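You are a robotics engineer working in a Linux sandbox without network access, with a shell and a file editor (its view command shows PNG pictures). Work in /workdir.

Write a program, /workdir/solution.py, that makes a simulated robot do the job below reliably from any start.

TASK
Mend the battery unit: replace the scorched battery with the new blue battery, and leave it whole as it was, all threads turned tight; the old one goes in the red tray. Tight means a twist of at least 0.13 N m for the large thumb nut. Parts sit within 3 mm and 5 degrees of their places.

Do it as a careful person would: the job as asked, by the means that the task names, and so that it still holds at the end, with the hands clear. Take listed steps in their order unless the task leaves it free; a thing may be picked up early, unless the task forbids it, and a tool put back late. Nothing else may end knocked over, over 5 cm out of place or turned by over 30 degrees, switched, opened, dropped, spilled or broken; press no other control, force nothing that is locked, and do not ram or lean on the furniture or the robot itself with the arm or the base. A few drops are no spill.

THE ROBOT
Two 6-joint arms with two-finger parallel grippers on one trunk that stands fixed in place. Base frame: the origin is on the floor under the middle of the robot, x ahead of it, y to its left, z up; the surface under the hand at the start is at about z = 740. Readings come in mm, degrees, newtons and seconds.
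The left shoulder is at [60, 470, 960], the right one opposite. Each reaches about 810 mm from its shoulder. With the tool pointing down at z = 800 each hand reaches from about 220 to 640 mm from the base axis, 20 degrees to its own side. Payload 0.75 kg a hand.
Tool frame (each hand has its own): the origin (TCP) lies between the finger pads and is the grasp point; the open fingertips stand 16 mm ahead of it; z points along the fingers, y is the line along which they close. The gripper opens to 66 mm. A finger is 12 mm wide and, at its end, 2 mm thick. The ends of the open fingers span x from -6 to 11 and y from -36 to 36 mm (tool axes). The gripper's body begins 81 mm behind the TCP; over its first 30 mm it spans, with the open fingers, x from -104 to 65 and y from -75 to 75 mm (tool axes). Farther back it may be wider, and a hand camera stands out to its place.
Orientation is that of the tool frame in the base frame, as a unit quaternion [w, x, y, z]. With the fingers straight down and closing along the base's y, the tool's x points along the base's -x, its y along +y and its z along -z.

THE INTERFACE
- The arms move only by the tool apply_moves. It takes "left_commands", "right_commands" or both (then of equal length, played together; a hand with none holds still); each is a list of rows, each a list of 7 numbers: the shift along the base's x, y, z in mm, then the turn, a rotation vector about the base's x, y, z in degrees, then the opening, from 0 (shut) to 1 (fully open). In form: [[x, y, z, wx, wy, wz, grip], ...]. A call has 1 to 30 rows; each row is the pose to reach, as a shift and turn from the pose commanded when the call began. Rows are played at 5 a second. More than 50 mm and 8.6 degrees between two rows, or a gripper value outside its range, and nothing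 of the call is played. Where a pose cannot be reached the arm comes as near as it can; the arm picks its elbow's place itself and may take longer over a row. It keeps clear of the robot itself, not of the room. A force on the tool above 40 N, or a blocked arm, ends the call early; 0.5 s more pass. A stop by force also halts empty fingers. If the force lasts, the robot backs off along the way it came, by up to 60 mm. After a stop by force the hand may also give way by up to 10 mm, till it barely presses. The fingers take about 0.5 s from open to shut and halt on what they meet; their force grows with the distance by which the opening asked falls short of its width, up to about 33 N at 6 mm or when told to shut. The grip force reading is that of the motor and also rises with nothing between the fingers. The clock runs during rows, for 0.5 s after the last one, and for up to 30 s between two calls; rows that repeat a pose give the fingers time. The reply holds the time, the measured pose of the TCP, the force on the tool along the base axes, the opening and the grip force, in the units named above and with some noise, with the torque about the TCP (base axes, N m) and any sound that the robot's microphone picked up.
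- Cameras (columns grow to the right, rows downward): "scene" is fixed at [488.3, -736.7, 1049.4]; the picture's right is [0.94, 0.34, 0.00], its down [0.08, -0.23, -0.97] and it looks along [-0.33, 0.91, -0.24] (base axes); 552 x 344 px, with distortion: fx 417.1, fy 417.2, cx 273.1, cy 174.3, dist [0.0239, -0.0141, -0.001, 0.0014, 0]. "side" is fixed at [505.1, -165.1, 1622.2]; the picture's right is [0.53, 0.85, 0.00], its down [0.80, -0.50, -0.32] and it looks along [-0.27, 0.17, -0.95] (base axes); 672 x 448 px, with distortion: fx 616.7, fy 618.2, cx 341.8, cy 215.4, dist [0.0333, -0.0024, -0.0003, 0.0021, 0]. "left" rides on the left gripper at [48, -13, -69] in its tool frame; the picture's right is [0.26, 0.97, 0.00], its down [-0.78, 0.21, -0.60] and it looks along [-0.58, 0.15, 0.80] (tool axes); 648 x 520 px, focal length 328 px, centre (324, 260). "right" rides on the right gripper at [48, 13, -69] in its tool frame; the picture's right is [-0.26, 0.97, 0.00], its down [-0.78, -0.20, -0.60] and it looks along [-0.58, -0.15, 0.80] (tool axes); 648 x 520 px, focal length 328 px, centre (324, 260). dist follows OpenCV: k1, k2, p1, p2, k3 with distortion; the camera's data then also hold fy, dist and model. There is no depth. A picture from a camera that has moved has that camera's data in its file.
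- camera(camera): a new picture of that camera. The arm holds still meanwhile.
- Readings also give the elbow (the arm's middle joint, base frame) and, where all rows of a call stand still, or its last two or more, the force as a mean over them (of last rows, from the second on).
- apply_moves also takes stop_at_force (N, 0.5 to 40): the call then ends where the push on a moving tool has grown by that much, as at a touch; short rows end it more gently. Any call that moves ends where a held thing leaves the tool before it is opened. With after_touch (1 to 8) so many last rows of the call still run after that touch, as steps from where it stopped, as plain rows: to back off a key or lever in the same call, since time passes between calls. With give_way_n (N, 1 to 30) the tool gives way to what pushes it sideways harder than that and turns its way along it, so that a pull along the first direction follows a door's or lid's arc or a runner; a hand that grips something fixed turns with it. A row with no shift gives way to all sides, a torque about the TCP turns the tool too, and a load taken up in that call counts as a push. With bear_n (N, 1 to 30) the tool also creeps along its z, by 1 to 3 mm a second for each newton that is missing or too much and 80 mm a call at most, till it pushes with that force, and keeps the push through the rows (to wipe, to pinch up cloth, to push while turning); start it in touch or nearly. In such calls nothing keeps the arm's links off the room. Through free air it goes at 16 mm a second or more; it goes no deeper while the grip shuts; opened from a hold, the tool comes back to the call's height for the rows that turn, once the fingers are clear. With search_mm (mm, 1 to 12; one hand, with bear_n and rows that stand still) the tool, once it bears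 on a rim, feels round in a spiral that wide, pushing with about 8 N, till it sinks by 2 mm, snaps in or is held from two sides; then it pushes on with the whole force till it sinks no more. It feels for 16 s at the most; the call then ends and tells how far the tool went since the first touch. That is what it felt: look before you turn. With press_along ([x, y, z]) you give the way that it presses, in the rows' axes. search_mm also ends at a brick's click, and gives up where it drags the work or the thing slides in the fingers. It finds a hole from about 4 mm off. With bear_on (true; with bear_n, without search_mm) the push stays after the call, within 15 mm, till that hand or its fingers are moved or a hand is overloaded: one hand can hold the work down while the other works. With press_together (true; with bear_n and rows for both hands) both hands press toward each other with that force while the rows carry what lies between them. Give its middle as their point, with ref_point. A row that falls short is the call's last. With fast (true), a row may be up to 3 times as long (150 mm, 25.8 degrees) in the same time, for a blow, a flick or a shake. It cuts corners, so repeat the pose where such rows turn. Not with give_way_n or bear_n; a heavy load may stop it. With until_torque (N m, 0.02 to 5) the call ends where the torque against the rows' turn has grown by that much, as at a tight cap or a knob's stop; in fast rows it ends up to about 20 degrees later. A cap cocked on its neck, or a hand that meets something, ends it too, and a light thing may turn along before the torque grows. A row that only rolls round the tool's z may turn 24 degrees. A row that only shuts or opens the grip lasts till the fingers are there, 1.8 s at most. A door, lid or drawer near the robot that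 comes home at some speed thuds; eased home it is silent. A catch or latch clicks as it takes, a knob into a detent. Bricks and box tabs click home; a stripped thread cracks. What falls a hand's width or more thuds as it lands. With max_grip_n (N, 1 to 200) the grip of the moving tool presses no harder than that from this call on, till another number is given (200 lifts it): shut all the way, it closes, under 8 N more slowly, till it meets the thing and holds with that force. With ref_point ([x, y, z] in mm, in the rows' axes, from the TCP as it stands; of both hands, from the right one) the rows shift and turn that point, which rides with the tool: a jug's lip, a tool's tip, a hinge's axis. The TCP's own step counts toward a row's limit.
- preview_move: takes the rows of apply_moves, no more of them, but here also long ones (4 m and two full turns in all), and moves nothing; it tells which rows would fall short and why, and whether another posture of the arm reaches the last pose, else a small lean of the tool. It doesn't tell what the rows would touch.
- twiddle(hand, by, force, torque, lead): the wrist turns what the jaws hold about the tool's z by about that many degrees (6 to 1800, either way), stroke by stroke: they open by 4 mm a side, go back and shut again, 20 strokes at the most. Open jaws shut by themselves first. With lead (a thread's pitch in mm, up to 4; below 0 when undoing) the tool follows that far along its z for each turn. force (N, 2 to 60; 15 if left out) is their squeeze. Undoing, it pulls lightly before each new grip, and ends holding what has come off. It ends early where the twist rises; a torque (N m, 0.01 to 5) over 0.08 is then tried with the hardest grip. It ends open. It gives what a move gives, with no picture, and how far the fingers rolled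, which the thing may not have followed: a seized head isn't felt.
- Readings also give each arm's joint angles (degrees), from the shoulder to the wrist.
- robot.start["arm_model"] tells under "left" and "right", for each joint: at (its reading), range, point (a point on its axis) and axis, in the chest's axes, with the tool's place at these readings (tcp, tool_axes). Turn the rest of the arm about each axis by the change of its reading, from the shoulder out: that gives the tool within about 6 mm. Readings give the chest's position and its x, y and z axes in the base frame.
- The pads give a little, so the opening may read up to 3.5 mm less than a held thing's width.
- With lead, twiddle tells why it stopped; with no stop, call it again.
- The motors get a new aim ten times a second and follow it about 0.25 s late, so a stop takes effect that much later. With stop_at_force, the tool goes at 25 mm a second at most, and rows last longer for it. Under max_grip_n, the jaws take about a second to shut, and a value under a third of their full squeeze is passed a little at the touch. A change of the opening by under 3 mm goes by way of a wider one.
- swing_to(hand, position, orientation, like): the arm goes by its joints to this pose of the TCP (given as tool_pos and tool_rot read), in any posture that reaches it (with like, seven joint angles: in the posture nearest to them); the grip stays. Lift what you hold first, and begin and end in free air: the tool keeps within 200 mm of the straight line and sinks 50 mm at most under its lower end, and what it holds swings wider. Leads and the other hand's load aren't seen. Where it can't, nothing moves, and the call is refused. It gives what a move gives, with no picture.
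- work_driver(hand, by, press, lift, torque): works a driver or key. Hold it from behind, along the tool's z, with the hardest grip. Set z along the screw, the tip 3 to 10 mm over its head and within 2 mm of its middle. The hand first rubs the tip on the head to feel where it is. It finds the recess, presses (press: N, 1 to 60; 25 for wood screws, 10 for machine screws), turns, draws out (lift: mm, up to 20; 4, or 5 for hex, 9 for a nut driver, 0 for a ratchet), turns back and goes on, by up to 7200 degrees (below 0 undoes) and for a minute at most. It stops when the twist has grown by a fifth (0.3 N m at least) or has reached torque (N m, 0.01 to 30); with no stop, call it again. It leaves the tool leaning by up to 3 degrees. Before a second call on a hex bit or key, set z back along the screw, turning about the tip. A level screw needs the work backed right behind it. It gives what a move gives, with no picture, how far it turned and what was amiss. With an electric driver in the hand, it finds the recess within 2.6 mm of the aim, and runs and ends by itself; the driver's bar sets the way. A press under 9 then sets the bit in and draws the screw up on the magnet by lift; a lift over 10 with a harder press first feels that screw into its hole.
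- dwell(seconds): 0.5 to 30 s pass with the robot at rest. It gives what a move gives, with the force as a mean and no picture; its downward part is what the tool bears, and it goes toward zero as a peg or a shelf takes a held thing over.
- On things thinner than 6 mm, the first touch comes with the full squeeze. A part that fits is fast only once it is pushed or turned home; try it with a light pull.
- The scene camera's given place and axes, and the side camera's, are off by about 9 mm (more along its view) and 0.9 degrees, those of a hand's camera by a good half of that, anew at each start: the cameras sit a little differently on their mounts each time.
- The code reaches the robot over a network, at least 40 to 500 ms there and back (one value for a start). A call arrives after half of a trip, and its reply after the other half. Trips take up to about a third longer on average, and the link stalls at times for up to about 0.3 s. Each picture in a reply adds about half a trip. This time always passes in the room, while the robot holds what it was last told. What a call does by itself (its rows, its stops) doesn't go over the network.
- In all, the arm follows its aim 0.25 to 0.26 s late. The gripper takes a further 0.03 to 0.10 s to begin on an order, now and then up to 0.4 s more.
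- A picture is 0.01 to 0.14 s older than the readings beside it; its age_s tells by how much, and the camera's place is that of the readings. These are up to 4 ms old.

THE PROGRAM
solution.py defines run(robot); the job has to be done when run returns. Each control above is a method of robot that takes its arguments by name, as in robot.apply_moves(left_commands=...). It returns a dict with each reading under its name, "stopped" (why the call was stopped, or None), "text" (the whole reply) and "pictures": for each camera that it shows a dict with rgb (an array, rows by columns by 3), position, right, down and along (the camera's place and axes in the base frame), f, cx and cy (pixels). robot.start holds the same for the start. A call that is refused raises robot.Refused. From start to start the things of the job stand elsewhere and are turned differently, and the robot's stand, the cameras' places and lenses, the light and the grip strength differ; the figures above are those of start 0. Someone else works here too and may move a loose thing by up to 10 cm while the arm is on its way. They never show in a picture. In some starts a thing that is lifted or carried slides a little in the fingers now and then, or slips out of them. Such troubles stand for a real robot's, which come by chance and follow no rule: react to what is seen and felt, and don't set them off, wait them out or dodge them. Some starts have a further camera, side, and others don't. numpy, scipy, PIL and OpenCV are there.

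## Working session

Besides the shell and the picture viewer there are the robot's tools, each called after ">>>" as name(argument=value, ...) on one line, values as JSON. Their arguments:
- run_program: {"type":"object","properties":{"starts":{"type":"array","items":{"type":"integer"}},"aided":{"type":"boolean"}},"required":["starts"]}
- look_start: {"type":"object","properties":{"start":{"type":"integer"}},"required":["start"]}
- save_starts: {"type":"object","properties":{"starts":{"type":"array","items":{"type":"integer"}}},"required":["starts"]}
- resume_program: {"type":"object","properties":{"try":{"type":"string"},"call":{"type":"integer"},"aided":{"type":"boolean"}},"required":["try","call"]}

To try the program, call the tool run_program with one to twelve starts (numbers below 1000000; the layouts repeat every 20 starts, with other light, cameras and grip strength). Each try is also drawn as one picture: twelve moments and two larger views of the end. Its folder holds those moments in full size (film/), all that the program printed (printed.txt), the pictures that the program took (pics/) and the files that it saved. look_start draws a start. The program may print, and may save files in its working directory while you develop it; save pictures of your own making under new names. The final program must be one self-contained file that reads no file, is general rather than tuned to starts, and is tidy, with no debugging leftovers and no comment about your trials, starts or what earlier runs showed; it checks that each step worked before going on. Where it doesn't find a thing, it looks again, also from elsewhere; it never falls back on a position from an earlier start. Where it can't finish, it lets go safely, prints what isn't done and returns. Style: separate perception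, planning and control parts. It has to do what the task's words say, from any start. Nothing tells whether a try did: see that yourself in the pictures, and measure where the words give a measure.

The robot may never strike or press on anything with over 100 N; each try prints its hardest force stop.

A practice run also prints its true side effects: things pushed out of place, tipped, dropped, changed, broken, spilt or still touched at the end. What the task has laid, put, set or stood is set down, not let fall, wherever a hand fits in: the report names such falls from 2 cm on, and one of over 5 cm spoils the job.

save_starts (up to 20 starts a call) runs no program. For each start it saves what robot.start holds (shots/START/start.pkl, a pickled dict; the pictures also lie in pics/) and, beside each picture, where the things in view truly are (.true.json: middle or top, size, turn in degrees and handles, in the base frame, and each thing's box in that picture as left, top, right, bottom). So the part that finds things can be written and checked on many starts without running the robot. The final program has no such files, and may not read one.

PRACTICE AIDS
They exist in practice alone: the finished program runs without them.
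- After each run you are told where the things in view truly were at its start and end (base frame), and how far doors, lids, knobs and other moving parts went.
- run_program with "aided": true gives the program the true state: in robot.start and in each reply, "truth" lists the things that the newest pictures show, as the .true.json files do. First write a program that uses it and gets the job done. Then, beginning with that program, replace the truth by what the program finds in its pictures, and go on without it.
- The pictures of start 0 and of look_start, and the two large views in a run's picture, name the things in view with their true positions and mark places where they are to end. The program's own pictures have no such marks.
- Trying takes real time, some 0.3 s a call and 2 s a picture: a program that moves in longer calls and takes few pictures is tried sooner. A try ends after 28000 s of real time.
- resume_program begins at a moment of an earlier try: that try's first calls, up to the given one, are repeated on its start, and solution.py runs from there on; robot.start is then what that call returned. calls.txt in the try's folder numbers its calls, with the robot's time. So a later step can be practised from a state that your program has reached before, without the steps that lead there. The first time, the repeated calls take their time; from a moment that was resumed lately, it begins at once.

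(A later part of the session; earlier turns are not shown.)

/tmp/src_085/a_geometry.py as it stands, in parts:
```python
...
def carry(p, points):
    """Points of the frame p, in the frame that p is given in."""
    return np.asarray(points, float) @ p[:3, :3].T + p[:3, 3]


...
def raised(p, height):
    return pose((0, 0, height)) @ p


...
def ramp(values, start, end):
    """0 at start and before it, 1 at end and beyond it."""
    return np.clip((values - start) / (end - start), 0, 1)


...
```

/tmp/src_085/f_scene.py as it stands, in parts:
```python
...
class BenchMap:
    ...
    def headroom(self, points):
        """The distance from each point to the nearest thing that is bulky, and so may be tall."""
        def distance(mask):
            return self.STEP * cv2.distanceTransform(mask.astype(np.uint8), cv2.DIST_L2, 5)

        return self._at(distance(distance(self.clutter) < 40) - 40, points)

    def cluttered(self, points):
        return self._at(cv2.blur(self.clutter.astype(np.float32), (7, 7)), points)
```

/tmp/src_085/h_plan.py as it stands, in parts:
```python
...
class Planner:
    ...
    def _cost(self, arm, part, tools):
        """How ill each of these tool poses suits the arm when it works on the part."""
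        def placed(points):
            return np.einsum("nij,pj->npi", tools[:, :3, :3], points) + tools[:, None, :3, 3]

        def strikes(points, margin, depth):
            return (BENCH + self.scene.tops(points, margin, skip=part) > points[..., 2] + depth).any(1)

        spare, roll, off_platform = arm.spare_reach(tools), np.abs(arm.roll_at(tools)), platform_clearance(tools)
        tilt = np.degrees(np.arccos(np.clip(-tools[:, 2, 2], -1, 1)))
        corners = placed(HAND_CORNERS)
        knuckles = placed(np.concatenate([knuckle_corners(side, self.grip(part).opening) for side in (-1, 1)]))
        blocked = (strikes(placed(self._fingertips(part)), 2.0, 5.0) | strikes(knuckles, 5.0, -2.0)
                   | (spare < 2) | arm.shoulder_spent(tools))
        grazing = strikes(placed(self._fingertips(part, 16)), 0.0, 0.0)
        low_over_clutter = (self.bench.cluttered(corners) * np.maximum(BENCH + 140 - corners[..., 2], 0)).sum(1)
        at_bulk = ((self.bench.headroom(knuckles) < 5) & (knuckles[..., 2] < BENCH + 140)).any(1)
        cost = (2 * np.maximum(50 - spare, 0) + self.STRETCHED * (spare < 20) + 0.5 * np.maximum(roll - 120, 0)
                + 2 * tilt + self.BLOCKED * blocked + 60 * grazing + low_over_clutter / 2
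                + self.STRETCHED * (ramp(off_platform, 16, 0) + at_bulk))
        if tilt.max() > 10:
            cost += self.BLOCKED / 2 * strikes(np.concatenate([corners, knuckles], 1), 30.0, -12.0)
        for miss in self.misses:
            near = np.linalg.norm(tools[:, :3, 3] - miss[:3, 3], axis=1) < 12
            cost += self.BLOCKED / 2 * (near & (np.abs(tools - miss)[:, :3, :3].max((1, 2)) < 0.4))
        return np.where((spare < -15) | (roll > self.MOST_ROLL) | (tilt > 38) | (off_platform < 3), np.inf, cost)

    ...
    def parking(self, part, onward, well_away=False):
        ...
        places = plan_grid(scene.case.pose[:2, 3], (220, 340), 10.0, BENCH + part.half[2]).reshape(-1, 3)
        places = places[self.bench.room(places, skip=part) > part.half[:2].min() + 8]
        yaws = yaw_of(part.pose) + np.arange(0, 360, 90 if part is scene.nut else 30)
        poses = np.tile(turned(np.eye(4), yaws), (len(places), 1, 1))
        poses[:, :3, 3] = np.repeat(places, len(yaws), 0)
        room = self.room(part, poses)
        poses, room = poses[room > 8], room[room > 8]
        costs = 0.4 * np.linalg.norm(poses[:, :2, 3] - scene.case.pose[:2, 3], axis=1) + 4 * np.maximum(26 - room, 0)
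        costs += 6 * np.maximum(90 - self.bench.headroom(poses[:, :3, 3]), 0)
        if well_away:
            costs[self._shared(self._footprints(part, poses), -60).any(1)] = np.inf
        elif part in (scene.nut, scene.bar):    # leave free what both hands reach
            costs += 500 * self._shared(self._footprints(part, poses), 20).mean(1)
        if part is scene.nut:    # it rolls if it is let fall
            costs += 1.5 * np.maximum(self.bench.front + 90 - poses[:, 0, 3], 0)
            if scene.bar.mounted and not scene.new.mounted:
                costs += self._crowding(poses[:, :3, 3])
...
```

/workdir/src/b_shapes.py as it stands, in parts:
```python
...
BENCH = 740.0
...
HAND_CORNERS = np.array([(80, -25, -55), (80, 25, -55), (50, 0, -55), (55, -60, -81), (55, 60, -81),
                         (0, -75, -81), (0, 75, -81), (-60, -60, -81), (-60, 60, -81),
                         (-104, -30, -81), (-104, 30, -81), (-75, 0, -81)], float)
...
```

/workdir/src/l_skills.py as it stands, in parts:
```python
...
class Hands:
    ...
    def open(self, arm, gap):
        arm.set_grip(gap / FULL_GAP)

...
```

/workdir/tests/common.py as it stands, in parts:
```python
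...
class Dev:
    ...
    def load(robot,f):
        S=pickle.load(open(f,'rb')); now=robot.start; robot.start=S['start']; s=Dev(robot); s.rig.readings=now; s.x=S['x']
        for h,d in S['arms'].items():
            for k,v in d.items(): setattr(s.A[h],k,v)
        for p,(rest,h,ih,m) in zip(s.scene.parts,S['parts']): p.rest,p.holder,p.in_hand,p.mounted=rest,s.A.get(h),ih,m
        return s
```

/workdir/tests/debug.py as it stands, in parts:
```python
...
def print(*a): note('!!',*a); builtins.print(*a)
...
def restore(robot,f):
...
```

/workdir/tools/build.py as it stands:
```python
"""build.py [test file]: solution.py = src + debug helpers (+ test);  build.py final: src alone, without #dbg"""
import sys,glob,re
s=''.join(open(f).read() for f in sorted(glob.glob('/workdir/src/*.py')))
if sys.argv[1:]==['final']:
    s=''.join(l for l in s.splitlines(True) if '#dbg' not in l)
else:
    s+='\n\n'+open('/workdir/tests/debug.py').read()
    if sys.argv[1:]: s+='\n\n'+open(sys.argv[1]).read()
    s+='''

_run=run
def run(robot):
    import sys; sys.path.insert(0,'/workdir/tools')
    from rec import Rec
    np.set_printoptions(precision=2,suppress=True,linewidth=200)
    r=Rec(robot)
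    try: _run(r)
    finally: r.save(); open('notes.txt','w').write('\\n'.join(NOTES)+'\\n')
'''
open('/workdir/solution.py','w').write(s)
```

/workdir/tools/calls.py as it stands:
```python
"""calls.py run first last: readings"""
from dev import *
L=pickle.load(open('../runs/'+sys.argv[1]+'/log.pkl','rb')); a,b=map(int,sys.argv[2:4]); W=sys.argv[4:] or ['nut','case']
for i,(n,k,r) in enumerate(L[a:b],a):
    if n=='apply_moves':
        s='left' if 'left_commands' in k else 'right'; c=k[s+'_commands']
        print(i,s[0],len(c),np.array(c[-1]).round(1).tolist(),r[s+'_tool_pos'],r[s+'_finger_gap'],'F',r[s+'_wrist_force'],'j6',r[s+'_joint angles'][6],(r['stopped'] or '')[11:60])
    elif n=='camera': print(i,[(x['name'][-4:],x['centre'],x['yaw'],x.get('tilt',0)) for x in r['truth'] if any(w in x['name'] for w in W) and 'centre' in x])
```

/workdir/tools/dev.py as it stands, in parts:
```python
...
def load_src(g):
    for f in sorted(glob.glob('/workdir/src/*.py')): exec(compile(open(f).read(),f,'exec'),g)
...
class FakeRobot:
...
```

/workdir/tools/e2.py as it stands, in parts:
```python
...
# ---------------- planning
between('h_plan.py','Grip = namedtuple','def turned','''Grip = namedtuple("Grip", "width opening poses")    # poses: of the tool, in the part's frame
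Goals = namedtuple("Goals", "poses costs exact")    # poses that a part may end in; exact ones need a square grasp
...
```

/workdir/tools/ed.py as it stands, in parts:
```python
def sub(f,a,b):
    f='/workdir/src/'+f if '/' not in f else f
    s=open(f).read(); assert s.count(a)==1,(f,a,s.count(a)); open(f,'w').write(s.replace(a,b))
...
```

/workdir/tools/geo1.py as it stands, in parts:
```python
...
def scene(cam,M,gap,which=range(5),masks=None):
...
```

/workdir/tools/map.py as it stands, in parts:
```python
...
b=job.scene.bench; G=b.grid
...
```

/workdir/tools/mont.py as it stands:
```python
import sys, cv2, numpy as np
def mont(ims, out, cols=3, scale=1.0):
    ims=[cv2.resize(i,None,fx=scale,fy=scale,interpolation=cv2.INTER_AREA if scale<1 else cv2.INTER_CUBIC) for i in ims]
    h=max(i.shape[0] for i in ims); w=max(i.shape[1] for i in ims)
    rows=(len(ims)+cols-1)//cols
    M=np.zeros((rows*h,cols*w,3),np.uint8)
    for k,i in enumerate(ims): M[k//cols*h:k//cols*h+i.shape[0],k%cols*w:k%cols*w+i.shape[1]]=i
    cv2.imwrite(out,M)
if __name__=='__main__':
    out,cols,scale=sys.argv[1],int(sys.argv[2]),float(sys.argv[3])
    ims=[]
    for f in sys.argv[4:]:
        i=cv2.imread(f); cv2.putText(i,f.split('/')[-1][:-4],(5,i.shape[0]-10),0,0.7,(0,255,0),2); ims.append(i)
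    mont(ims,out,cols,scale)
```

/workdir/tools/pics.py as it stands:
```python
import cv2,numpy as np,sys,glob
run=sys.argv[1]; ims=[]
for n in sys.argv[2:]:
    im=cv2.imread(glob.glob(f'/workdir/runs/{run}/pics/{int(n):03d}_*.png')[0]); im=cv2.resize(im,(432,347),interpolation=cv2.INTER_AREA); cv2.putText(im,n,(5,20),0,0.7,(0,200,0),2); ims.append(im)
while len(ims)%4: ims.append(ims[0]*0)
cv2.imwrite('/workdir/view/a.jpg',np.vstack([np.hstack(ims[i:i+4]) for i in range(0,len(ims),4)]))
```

```bash
cd /workdir/tools && python3 calls.py 087_start146 207 216 nut; python3 - <<'EOF'
from dev import *
L=pickle.load(open('../runs/087_start146/log.pkl','rb'))
for i in (210,212):
    n,k,r=L[i]; print(np.array(k['right_commands']).round(1)[:,:6].tolist(), r['right_joint angles'], r['text'][:300])
EOF
python3 pics.py 087_start146 $(ls ../runs/087_start146/pics | grep png | cut -d_ -f1 | awk '$1>=236 && $1<=262' | head -4)
```

```text
207 [(' nut', [396.0, -220.0, 746.0], -34.0, 0)]
208 r 19 [30.1, -136.6, -29.4, -1.8, 2.4, 0.3, 0.7] [397.8, -219.2, 813.3] 44.5 F [-0.6, 0.9, 4.1] j6 -53.4 
209 [(' nut', [396.0, -220.0, 746.0], -34.0, 0)]
210 r 8 [-0.1, 0.8, -34.9, 0.1, -0.2, 0.0, 0.7] [400.4, -217.2, 782.8] 44.5 F [-0.3, -0.6, 11.5] j6 -52.5 
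211 [(' nut', [396.0, -220.0, 746.0], -34.0, 0)]
212 r 11 [-0.3, -1.3, -20.8, -0.1, 0.1, -0.0, 0.7] [408.8, -211.7, 779.5] 44.5 F [-7.7, -5.0, 30.1] j6 -51.4 
213 r 1 [0.0, 0.0, 0.0, -0.0, -0.0, 0.0, 0.0] [409.0, -211.6, 779.5] 0.0 F [-7.1, -4.1, 29.6] j6 -51.5 
214 r 1 [0.0, 0.0, 0.0, -0.0, -0.0, 0.0, 0.6] [409.4, -211.6, 779.2] 41.6 F [-4.8, -1.9, 28.9] j6 -51.5 
215 r 28 [-26.5, 0.1, 152.9, 1.7, 0.9, -89.5, 1.0] [372.3, -220.6, 902.0] 66.1 F [8.0, 5.9, -3.1] j6 38.9 
[[0.8, -0.5, -11.4, 0.2, 0.0, -0.2], [-0.6, 1.2, -23.2, 0.2, -0.0, -0.0], [-0.3, 0.7, -29.1, 0.1, -0.2, 0.1], [-0.3, 0.6, -33.3, 0.1, -0.2, 0.0], [-0.1, 0.8, -34.9, 0.1, -0.2, 0.0], [-0.1, 0.8, -34.9, 0.1, -0.2, 0.0], [-0.1, 0.8, -34.9, 0.1, -0.2, 0.0], [-0.1, 0.8, -34.9, 0.1, -0.2, 0.0]] [36.4, 30.4, 0.0, 102.9, 0.6, 45.8, -52.5] time_s: 470.3
left_tool_pos: [298.3, 330.8, 996.3]
left_tool_rot: [-0.005, -0.003, 1.0, 0.004]
left_wrist_force: [-1.7, 0.1, -0.4]
left_mean force: [-0.01, -0.07, 0.12]
left_ft_torque: [0.01, 0.01, -0.02]
left_finger_gap: 48.2
left_gripper_force: 0.0
left_joint angles: [30.4, -13.7, 0.0, 117.1, -0.1
[[3.1, 0.7, -0.1, 0.2, -0.5, -0.3], [2.4, 0.4, -4.3, 0.2, -0.4, -0.3], [1.7, -0.1, -8.4, 0.1, -0.3, -0.2], [1.0, -0.5, -12.6, 0.0, -0.1, -0.1], [0.4, -1.0, -16.7, -0.0, -0.0, -0.0], [0.3, -1.0, -18.6, -0.1, -0.0, -0.0], [-0.2, -1.4, -20.3, -0.1, 0.1, 0.0], [-0.3, -1.3, -20.8, -0.1, 0.1, -0.0], [-0.3, -1.3, -20.8, -0.1, 0.1, -0.0], [-0.3, -1.3, -20.8, -0.1, 0.1, -0.0], [-0.3, -1.3, -20.8, -0.1, 0.1, -0.0]] [36.4, 30.9, 0.0, 103.0, 0.3, 42.5, -51.4] time_s: 474.7
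left_tool_pos: [298.3, 330.8, 996.3]
left_tool_rot: [-0.005, -0.003, 1.0, 0.004]
left_wrist_force: [-0.2, 0.5, -0.4]
left_mean force: [0.29, -0.04, -0.11]
left_ft_torque: [0.01, -0.02, 0.05]
left_finger_gap: 48.2
left_gripper_force: 0.0
left_joint angles: [30.4, -13.7, 0.0, 117.1, -0.1
```

View /workdir/view/a.jpg

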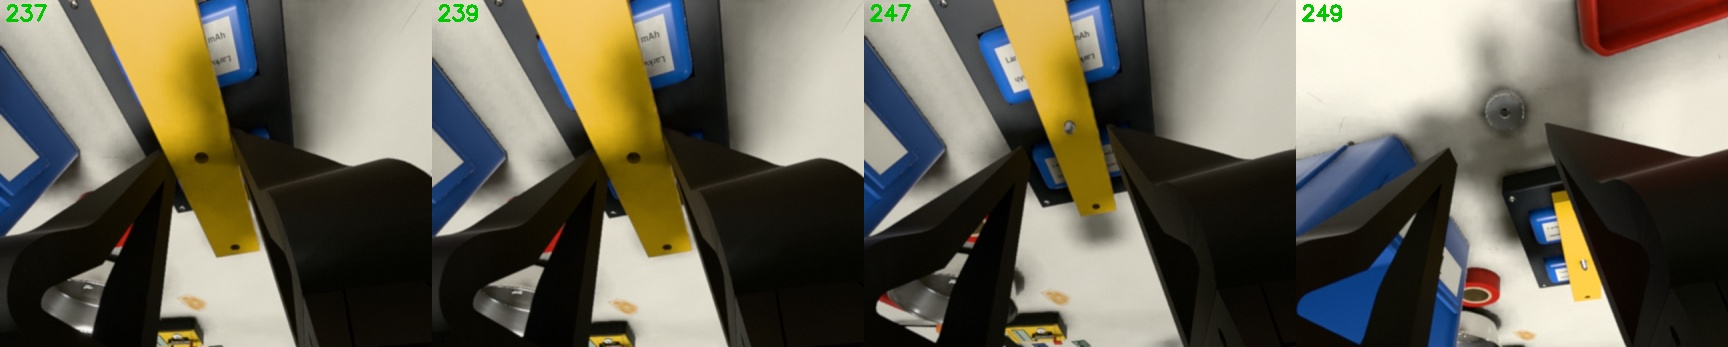

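```bash
cd /workdir && sed -n 469,530p src/f_scene.py; grep -n "HAND_CORNERS\|HAND_MIDDLE" src/b_shapes.py; cd tools; python3 map.py 087_start146 207 >/dev/null; cat > /tmp/m.py <<'EOF'
import sys; sys.path.insert(0,'/workdir/tools')
from dev import *
g={}; load_src(g); exec(open('/workdir/tests/debug.py').read(),g)
globals().update({k:v for k,v in g.items() if not k.startswith('__')})
run='/workdir/runs/087_start146'; L=pickle.load(open(run+'/log.pkl','rb')); job=restore(FakeRobot(L[0][2]),run+'/snap_207.pkl')
job.hands.rig.readings=L[212][2]; a=job.arms[1]; b=job.scene.bench
c=carry(a.tool,HAND_CORNERS); print(np.c_[c,b.cluttered(c),b.headroom(c)].round(1))
job.hands.rig.readings=L[210][2]
c=carry(raised(a.tool,-21),HAND_CORNERS); print(np.c_[c,b.cluttered(c),b.headroom(c)].round(1))
print([x for r in L if r[2].get('truth') for x in r[2]['truth'] if 'bin' in x['name']][0])
EOF
python3 /tmp/m.py
```

```text
class BenchMap:
    """Which places on the bench have been seen bare."""

    STEP = 4.0

    def __init__(self, scene):
        self.scene = scene
        self.grid = plan_grid((420, 0), (280, 520), self.STEP, BENCH)
        self.bare = np.zeros(self.grid.shape[:2], bool)
        self.clutter = self.bare.copy()
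        self.front = 0.0    # the x of its front edge

    def _colours(self, sight, *names):
        return sight.plan(self.grid, names, [part.solid.placed(part.pose) for part in self.scene.parts if part.known])

    def draw(self, sights):
        """Judge each place by the picture that shows it most from above."""
        bare = np.array([self._colours(sight, "bare")["bare"] for sight in sights])
        slant = np.array([np.linalg.norm(self.grid - sight.camera[:3, 3], axis=2) for sight in sights])
        bare = np.take_along_axis(bare, np.where(bare == 0, np.inf, slant).argmin(0)[None], 0)[0] > 0
        self.bare = large_patches(~large_patches(~bare, 4), 1000)

    def mark_clutter(self):
        """Clutter is whatever lies behind the bench's front edge and is no part of the job."""
        front = np.argmax(self.bare.mean(1) > 0.3 * self.bare.mean(1).max())
        self.clutter = ~self.bare & (self.scene.tops(self.grid, 20) == 0)
        self.clutter[:front + 4] = False
        self.front = self.grid[front, 0, 0]

    def recheck(self, sight):
        """Strike out the places near the hand where something coloured lies now."""
        near = np.linalg.norm(self.grid[..., :2] - sight.tool[:2, 3], axis=2) < 130
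        coloured = np.maximum(*self._colours(sight, "blue", "red").values()) > 0
        self.bare &= ~(large_patches(coloured, 12) & near)

    def strike_out(self, place):
        """Give up a place where nothing could be set down."""
        self.bare &= np.linalg.norm(self.grid[..., :2] - place[:2], axis=2) > 20

    def _at(self, field, points):
        cells = np.rint((points[..., :2] - self.grid[0, 0, :2]) / self.STEP).astype(int)
        return field[tuple(np.clip(cells[..., k], 0, field.shape[k] - 1) for k in (0, 1))]

    def room(self, points, skip):
        """The distance from each point to the nearest place that isn't free."""
        free = np.pad((self.bare & (self.scene.tops(self.grid, 2, skip) == 0))[1:-1, 1:-1], 1)
        return self._at(self.STEP * cv2.distanceTransform(free.astype(np.uint8), cv2.DIST_L2, 5), points)

    def headroom(self, points):
        """The distance from each point to the nearest thing that is bulky, and so may be tall."""
        def distance(mask):
            return self.STEP * cv2.distanceTransform(mask.astype(np.uint8), cv2.DIST_L2, 5)

        return self._at(distance(distance(self.clutter) < 40) - 40, points)

    def cluttered(self, points):
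        return self._at(cv2.blur(self.clutter.astype(np.float32), (7, 7)), points)
37:HAND_CORNERS = np.array([(80, -25, -55), (80, 25, -55), (50, 0, -55), (55, -60, -81), (55, 60, -81),
43:HAND_MIDDLE = (0, 0, -60)
[[ 429.3 -297.7  833.9    0.    87.9]
 [ 379.4 -296.3  831.1    0.   126.2]
 [ 405.2 -267.   833.6    0.    94.2]
 [ 463.4 -274.6  862.8    0.    47.2]
 [ 343.7 -271.3  856.     0.   153.4]
 [ 479.8 -220.1  865.7    0.3    7.2]
 [ 330.1 -215.9  857.3    0.   154.4]
 [ 466.4 -159.7  867.1    0.1   15.9]
 [ 346.6 -156.4  860.4    0.   133.5]
 [ 437.5 -114.9  867.1    0.    40. ]
 [ 377.7 -113.3  863.7    0.   100. ]
 [ 406.9 -143.1  864.3    0.    71.2]]
[[ 424.4 -301.5  817.5    0.    93.5]
 [ 374.4 -301.   816.6    0.   131.8]
 [ 399.7 -271.3  817.4    0.    99. ]
 [ 459.2 -277.2  844.4    0.    50.4]
 [ 339.2 -275.9  842.3    0.   158.2]
 [ 474.8 -222.4  845.2    0.2   11.9]
 [ 324.9 -220.7  842.7    0.   163.2]
 [ 460.5 -162.3  845.7    0.    24.7]
 [ 340.5 -160.9  843.6    0.   142.3]
 [ 431.  -117.9  845.6    0.    44. ]
 [ 371.  -117.2  844.6    0.   104. ]
 [ 400.7 -146.6  844.8    0.    79.9]]
{'name': 'parts bin', 'centre': [590.0, -150.0, 802.0], 'size': [150.0, 235.0, 125.0], 'yaw': -90.0, 'tilt': 0, 'foot_top_z': [740.0, 865.0], 'handles': [[475.0, -150.0, 805.0]]}
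```

View /workdir/view/a.jpg

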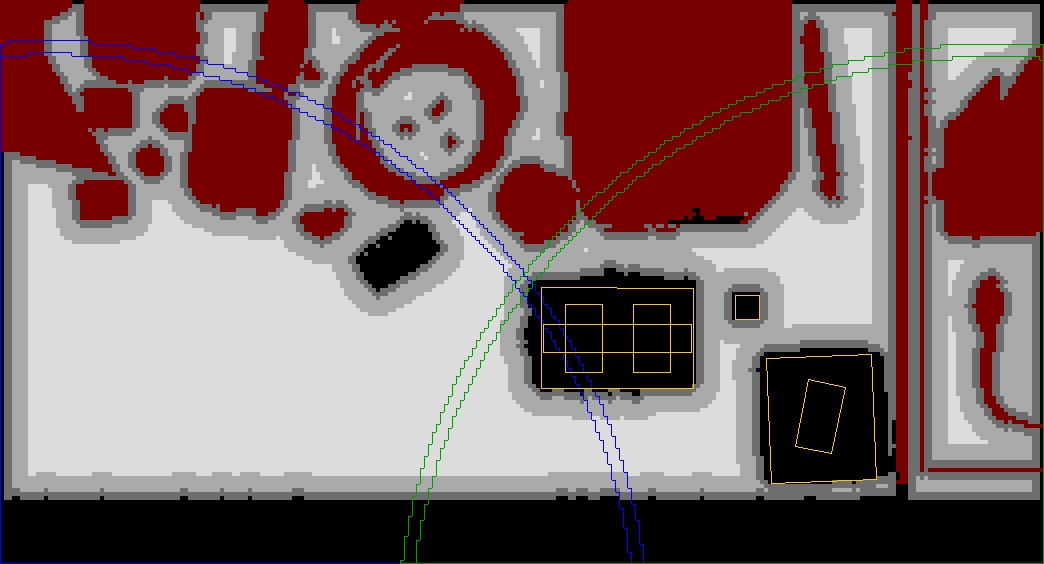

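```bash
cd /workdir/tools && python3 - <<'EOF'
from ed import *
sub('h_plan.py','''        cost = (2 * np.maximum(50 - spare, 0) + self.STRETCHED * (spare < 20) + 0.5 * np.maximum(roll - 120, 0)
                + 2 * tilt + self.BLOCKED * blocked + 60 * grazing + low_over_clutter / 2
''','''        near_bulk = (ramp(self.bench.headroom(corners), 30, 0) * ramp(corners[..., 2] - BENCH, 135, 110)).max(1)
        cost = (2 * np.maximum(50 - spare, 0) + self.STRETCHED * (spare < 20) + 0.5 * np.maximum(roll - 120, 0)
                + 2 * tilt + self.BLOCKED * blocked + 60 * (grazing + near_bulk) + low_over_clutter / 2
''')
sub('h_plan.py','6 * np.maximum(90 - self.bench.headroom','6 * np.maximum(100 - self.bench.headroom')
EOF
grep -n "def ramp" -A4 ../src/*.py; ls *.py | tr '\n' ' '; sed -n 1,60p synth.py
```

```text
../src/a_geometry.py:100:def ramp(values, start, end):
../src/a_geometry.py-101-    """0 at start and before it, 1 at end and beyond it."""
../src/a_geometry.py-102-    return np.clip((values - start) / (end - start), 0, 1)
../src/a_geometry.py-103-
../src/a_geometry.py-104-
afterstop.py at.py barset.py bartest.py batset.py build.py calls.py crop.py dev.py drift.py drift2.py ds.py e2.py ed.py fingers0.py fingers1.py gaps.py geo1.py geo2.py heldtest.py kin.py lead.py map.py margins.py mask.py mont.py mover.py ne.py nh.py nsweep.py nt.py nutpark.py nutset.py nutt.py nv.py ortho.py ov.py pics.py pk.py rec.py refilter.py slips.py stands.py synmap.py synth.py sysid.py sysid2.py sysid3.py sysid4.py t1.py t2.py t3.py torq.py tr.py truecmd.py truth.py """synth.py first count: the planner's choices for random layouts"""
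from stands import *
import stands
STANDS=[(415,10),(365,-40),(465,-40),(315,10),(365,-90),(365,10),(365,60),(415,60),(415,-40),(415,-90),(315,-40),(315,60),(465,60),(465,-90)]
def make(seed):
    r=np.random.default_rng(seed); stand=np.array(STANDS[seed%len(STANDS)],float)+r.normal(0,3,2)
    job=job_of('/workdir/runs/060_start69',tuple(stand)); sc=job.scene; b=sc.bench; G=b.grid
    for p in (sc.tray,sc.new): b.bare|=(outside(p.rest,G,p.half)<22)&(outside(sc.case.rest,G,sc.case.half)>6)
    while 1:
        t=level_pose(stand[0]+r.uniform(-81,30),stand[1]+r.uniform(-206,-150),753,r.uniform(-25,25))
        if outside(sc.case.rest,carry(t,sc.tray.half*[(1,1,0),(-1,1,0)]),sc.case.half).min()>8: break
    while 1:
        n=level_pose(stand[0]+r.uniform(-114,80),stand[1]+r.uniform(133,255),749.5,r.uniform(-180,180))
        if n[0,3]>245 and outside(sc.case.rest,carry(n,sc.new.half*[(1,1,0),(-1,1,0),(1,-1,0),(-1,-1,0)]),sc.case.half).min()>18: break
    sc.tray.rest,sc.new.rest=t,n
    for p in (sc.tray,sc.new): b.bare&=outside(p.rest,G,p.half)>5
    b.bare&=G[...,0]>230-0.28*np.abs(G[...,1]-55)
    return job
def one(seed):
    job=make(seed); sc=job.scene
    return '%d case %s new %s tray %s %s'%(seed,sc.case.pose[:2,3].round(),sc.new.pose[:2,3].round(),sc.tray.pose[:2,3].round(),simulate(job))
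if __name__=='__main__':
    seeds=range(int(sys.argv[1]),int(sys.argv[1])+int(sys.argv[2])) if sys.argv[1]!='-' else list(map(int,sys.argv[2:]))
    with mp.Pool(2) as pool:
        for line in pool.imap(one,seeds): builtins.print(line,flush=True)
```

```bash
cd /workdir/tools && time python3 synth.py 0 56 > /tmp/syn_new.txt; head -3 /tmp/syn_new.txt | cut -c1-400; cp ../src/h_plan.py /tmp/h_new.py; cp /tmp/src_085/h_plan.py ../src/h_plan.py; python3 synth.py 0 56 > /tmp/syn_old.txt; cp /tmp/h_new.py ../src/h_plan.py; grep -c . /tmp/syn_*.txt; grep -ci "fail\|inf\|none" /tmp/syn_old.txt /tmp/syn_new.txt
```

```text
0 case [415.  10.] new [478. 217.] tray [ 339. -195.] sp22 nutL p barL p scoR t newL p newR f barL f nutL f
1 case [366. -38.] new [334. 196.] tray [ 301. -190.] sp74 nutR p barR p scoR t newL p newR f barR f nutR f
2 case [466. -42.] new [493. 114.] tray [ 475. -242.] sp14 nutR p barR p scoR t newL p newR f barR f nutR f
/tmp/syn_new.txt:56
/tmp/syn_old.txt:56
/tmp/syn_old.txt:0
/tmp/syn_new.txt:0
real	1m25.229s
user	1m48.283s
sys	0m0.386s
```

```bash
cd /workdir && for f in old new; do echo $f; sed 's/.*\] sp[-0-9]* //' /tmp/syn_$f.txt | sed 's/\([a-z]\)[LR]/\1/g' | sort | uniq -c | sort -rn | cut -c1-140; done; python3 tools/build.py final && awk 'length>120' solution.py; grep -n "note(\|dbg\|snapshot" solution.py; python3 -c "import solution" && wc -l solution.py && rm -rf /tmp/src_088 && cp -r src /tmp/src_088 && cp solution.py /tmp/final_088.py
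```

```text
old
     28 nut p bar p sco t new p new f bar f nut f
     20 nut p bar p sco t new f bar f nut f
      8 nut p bar p sco p sco t new f bar f nut f
new
     28 nut p bar p sco t new p new f bar f nut f
     20 nut p bar p sco t new f bar f nut f
      8 nut p bar p sco p sco t new f bar f nut f
2631 solution.py
```

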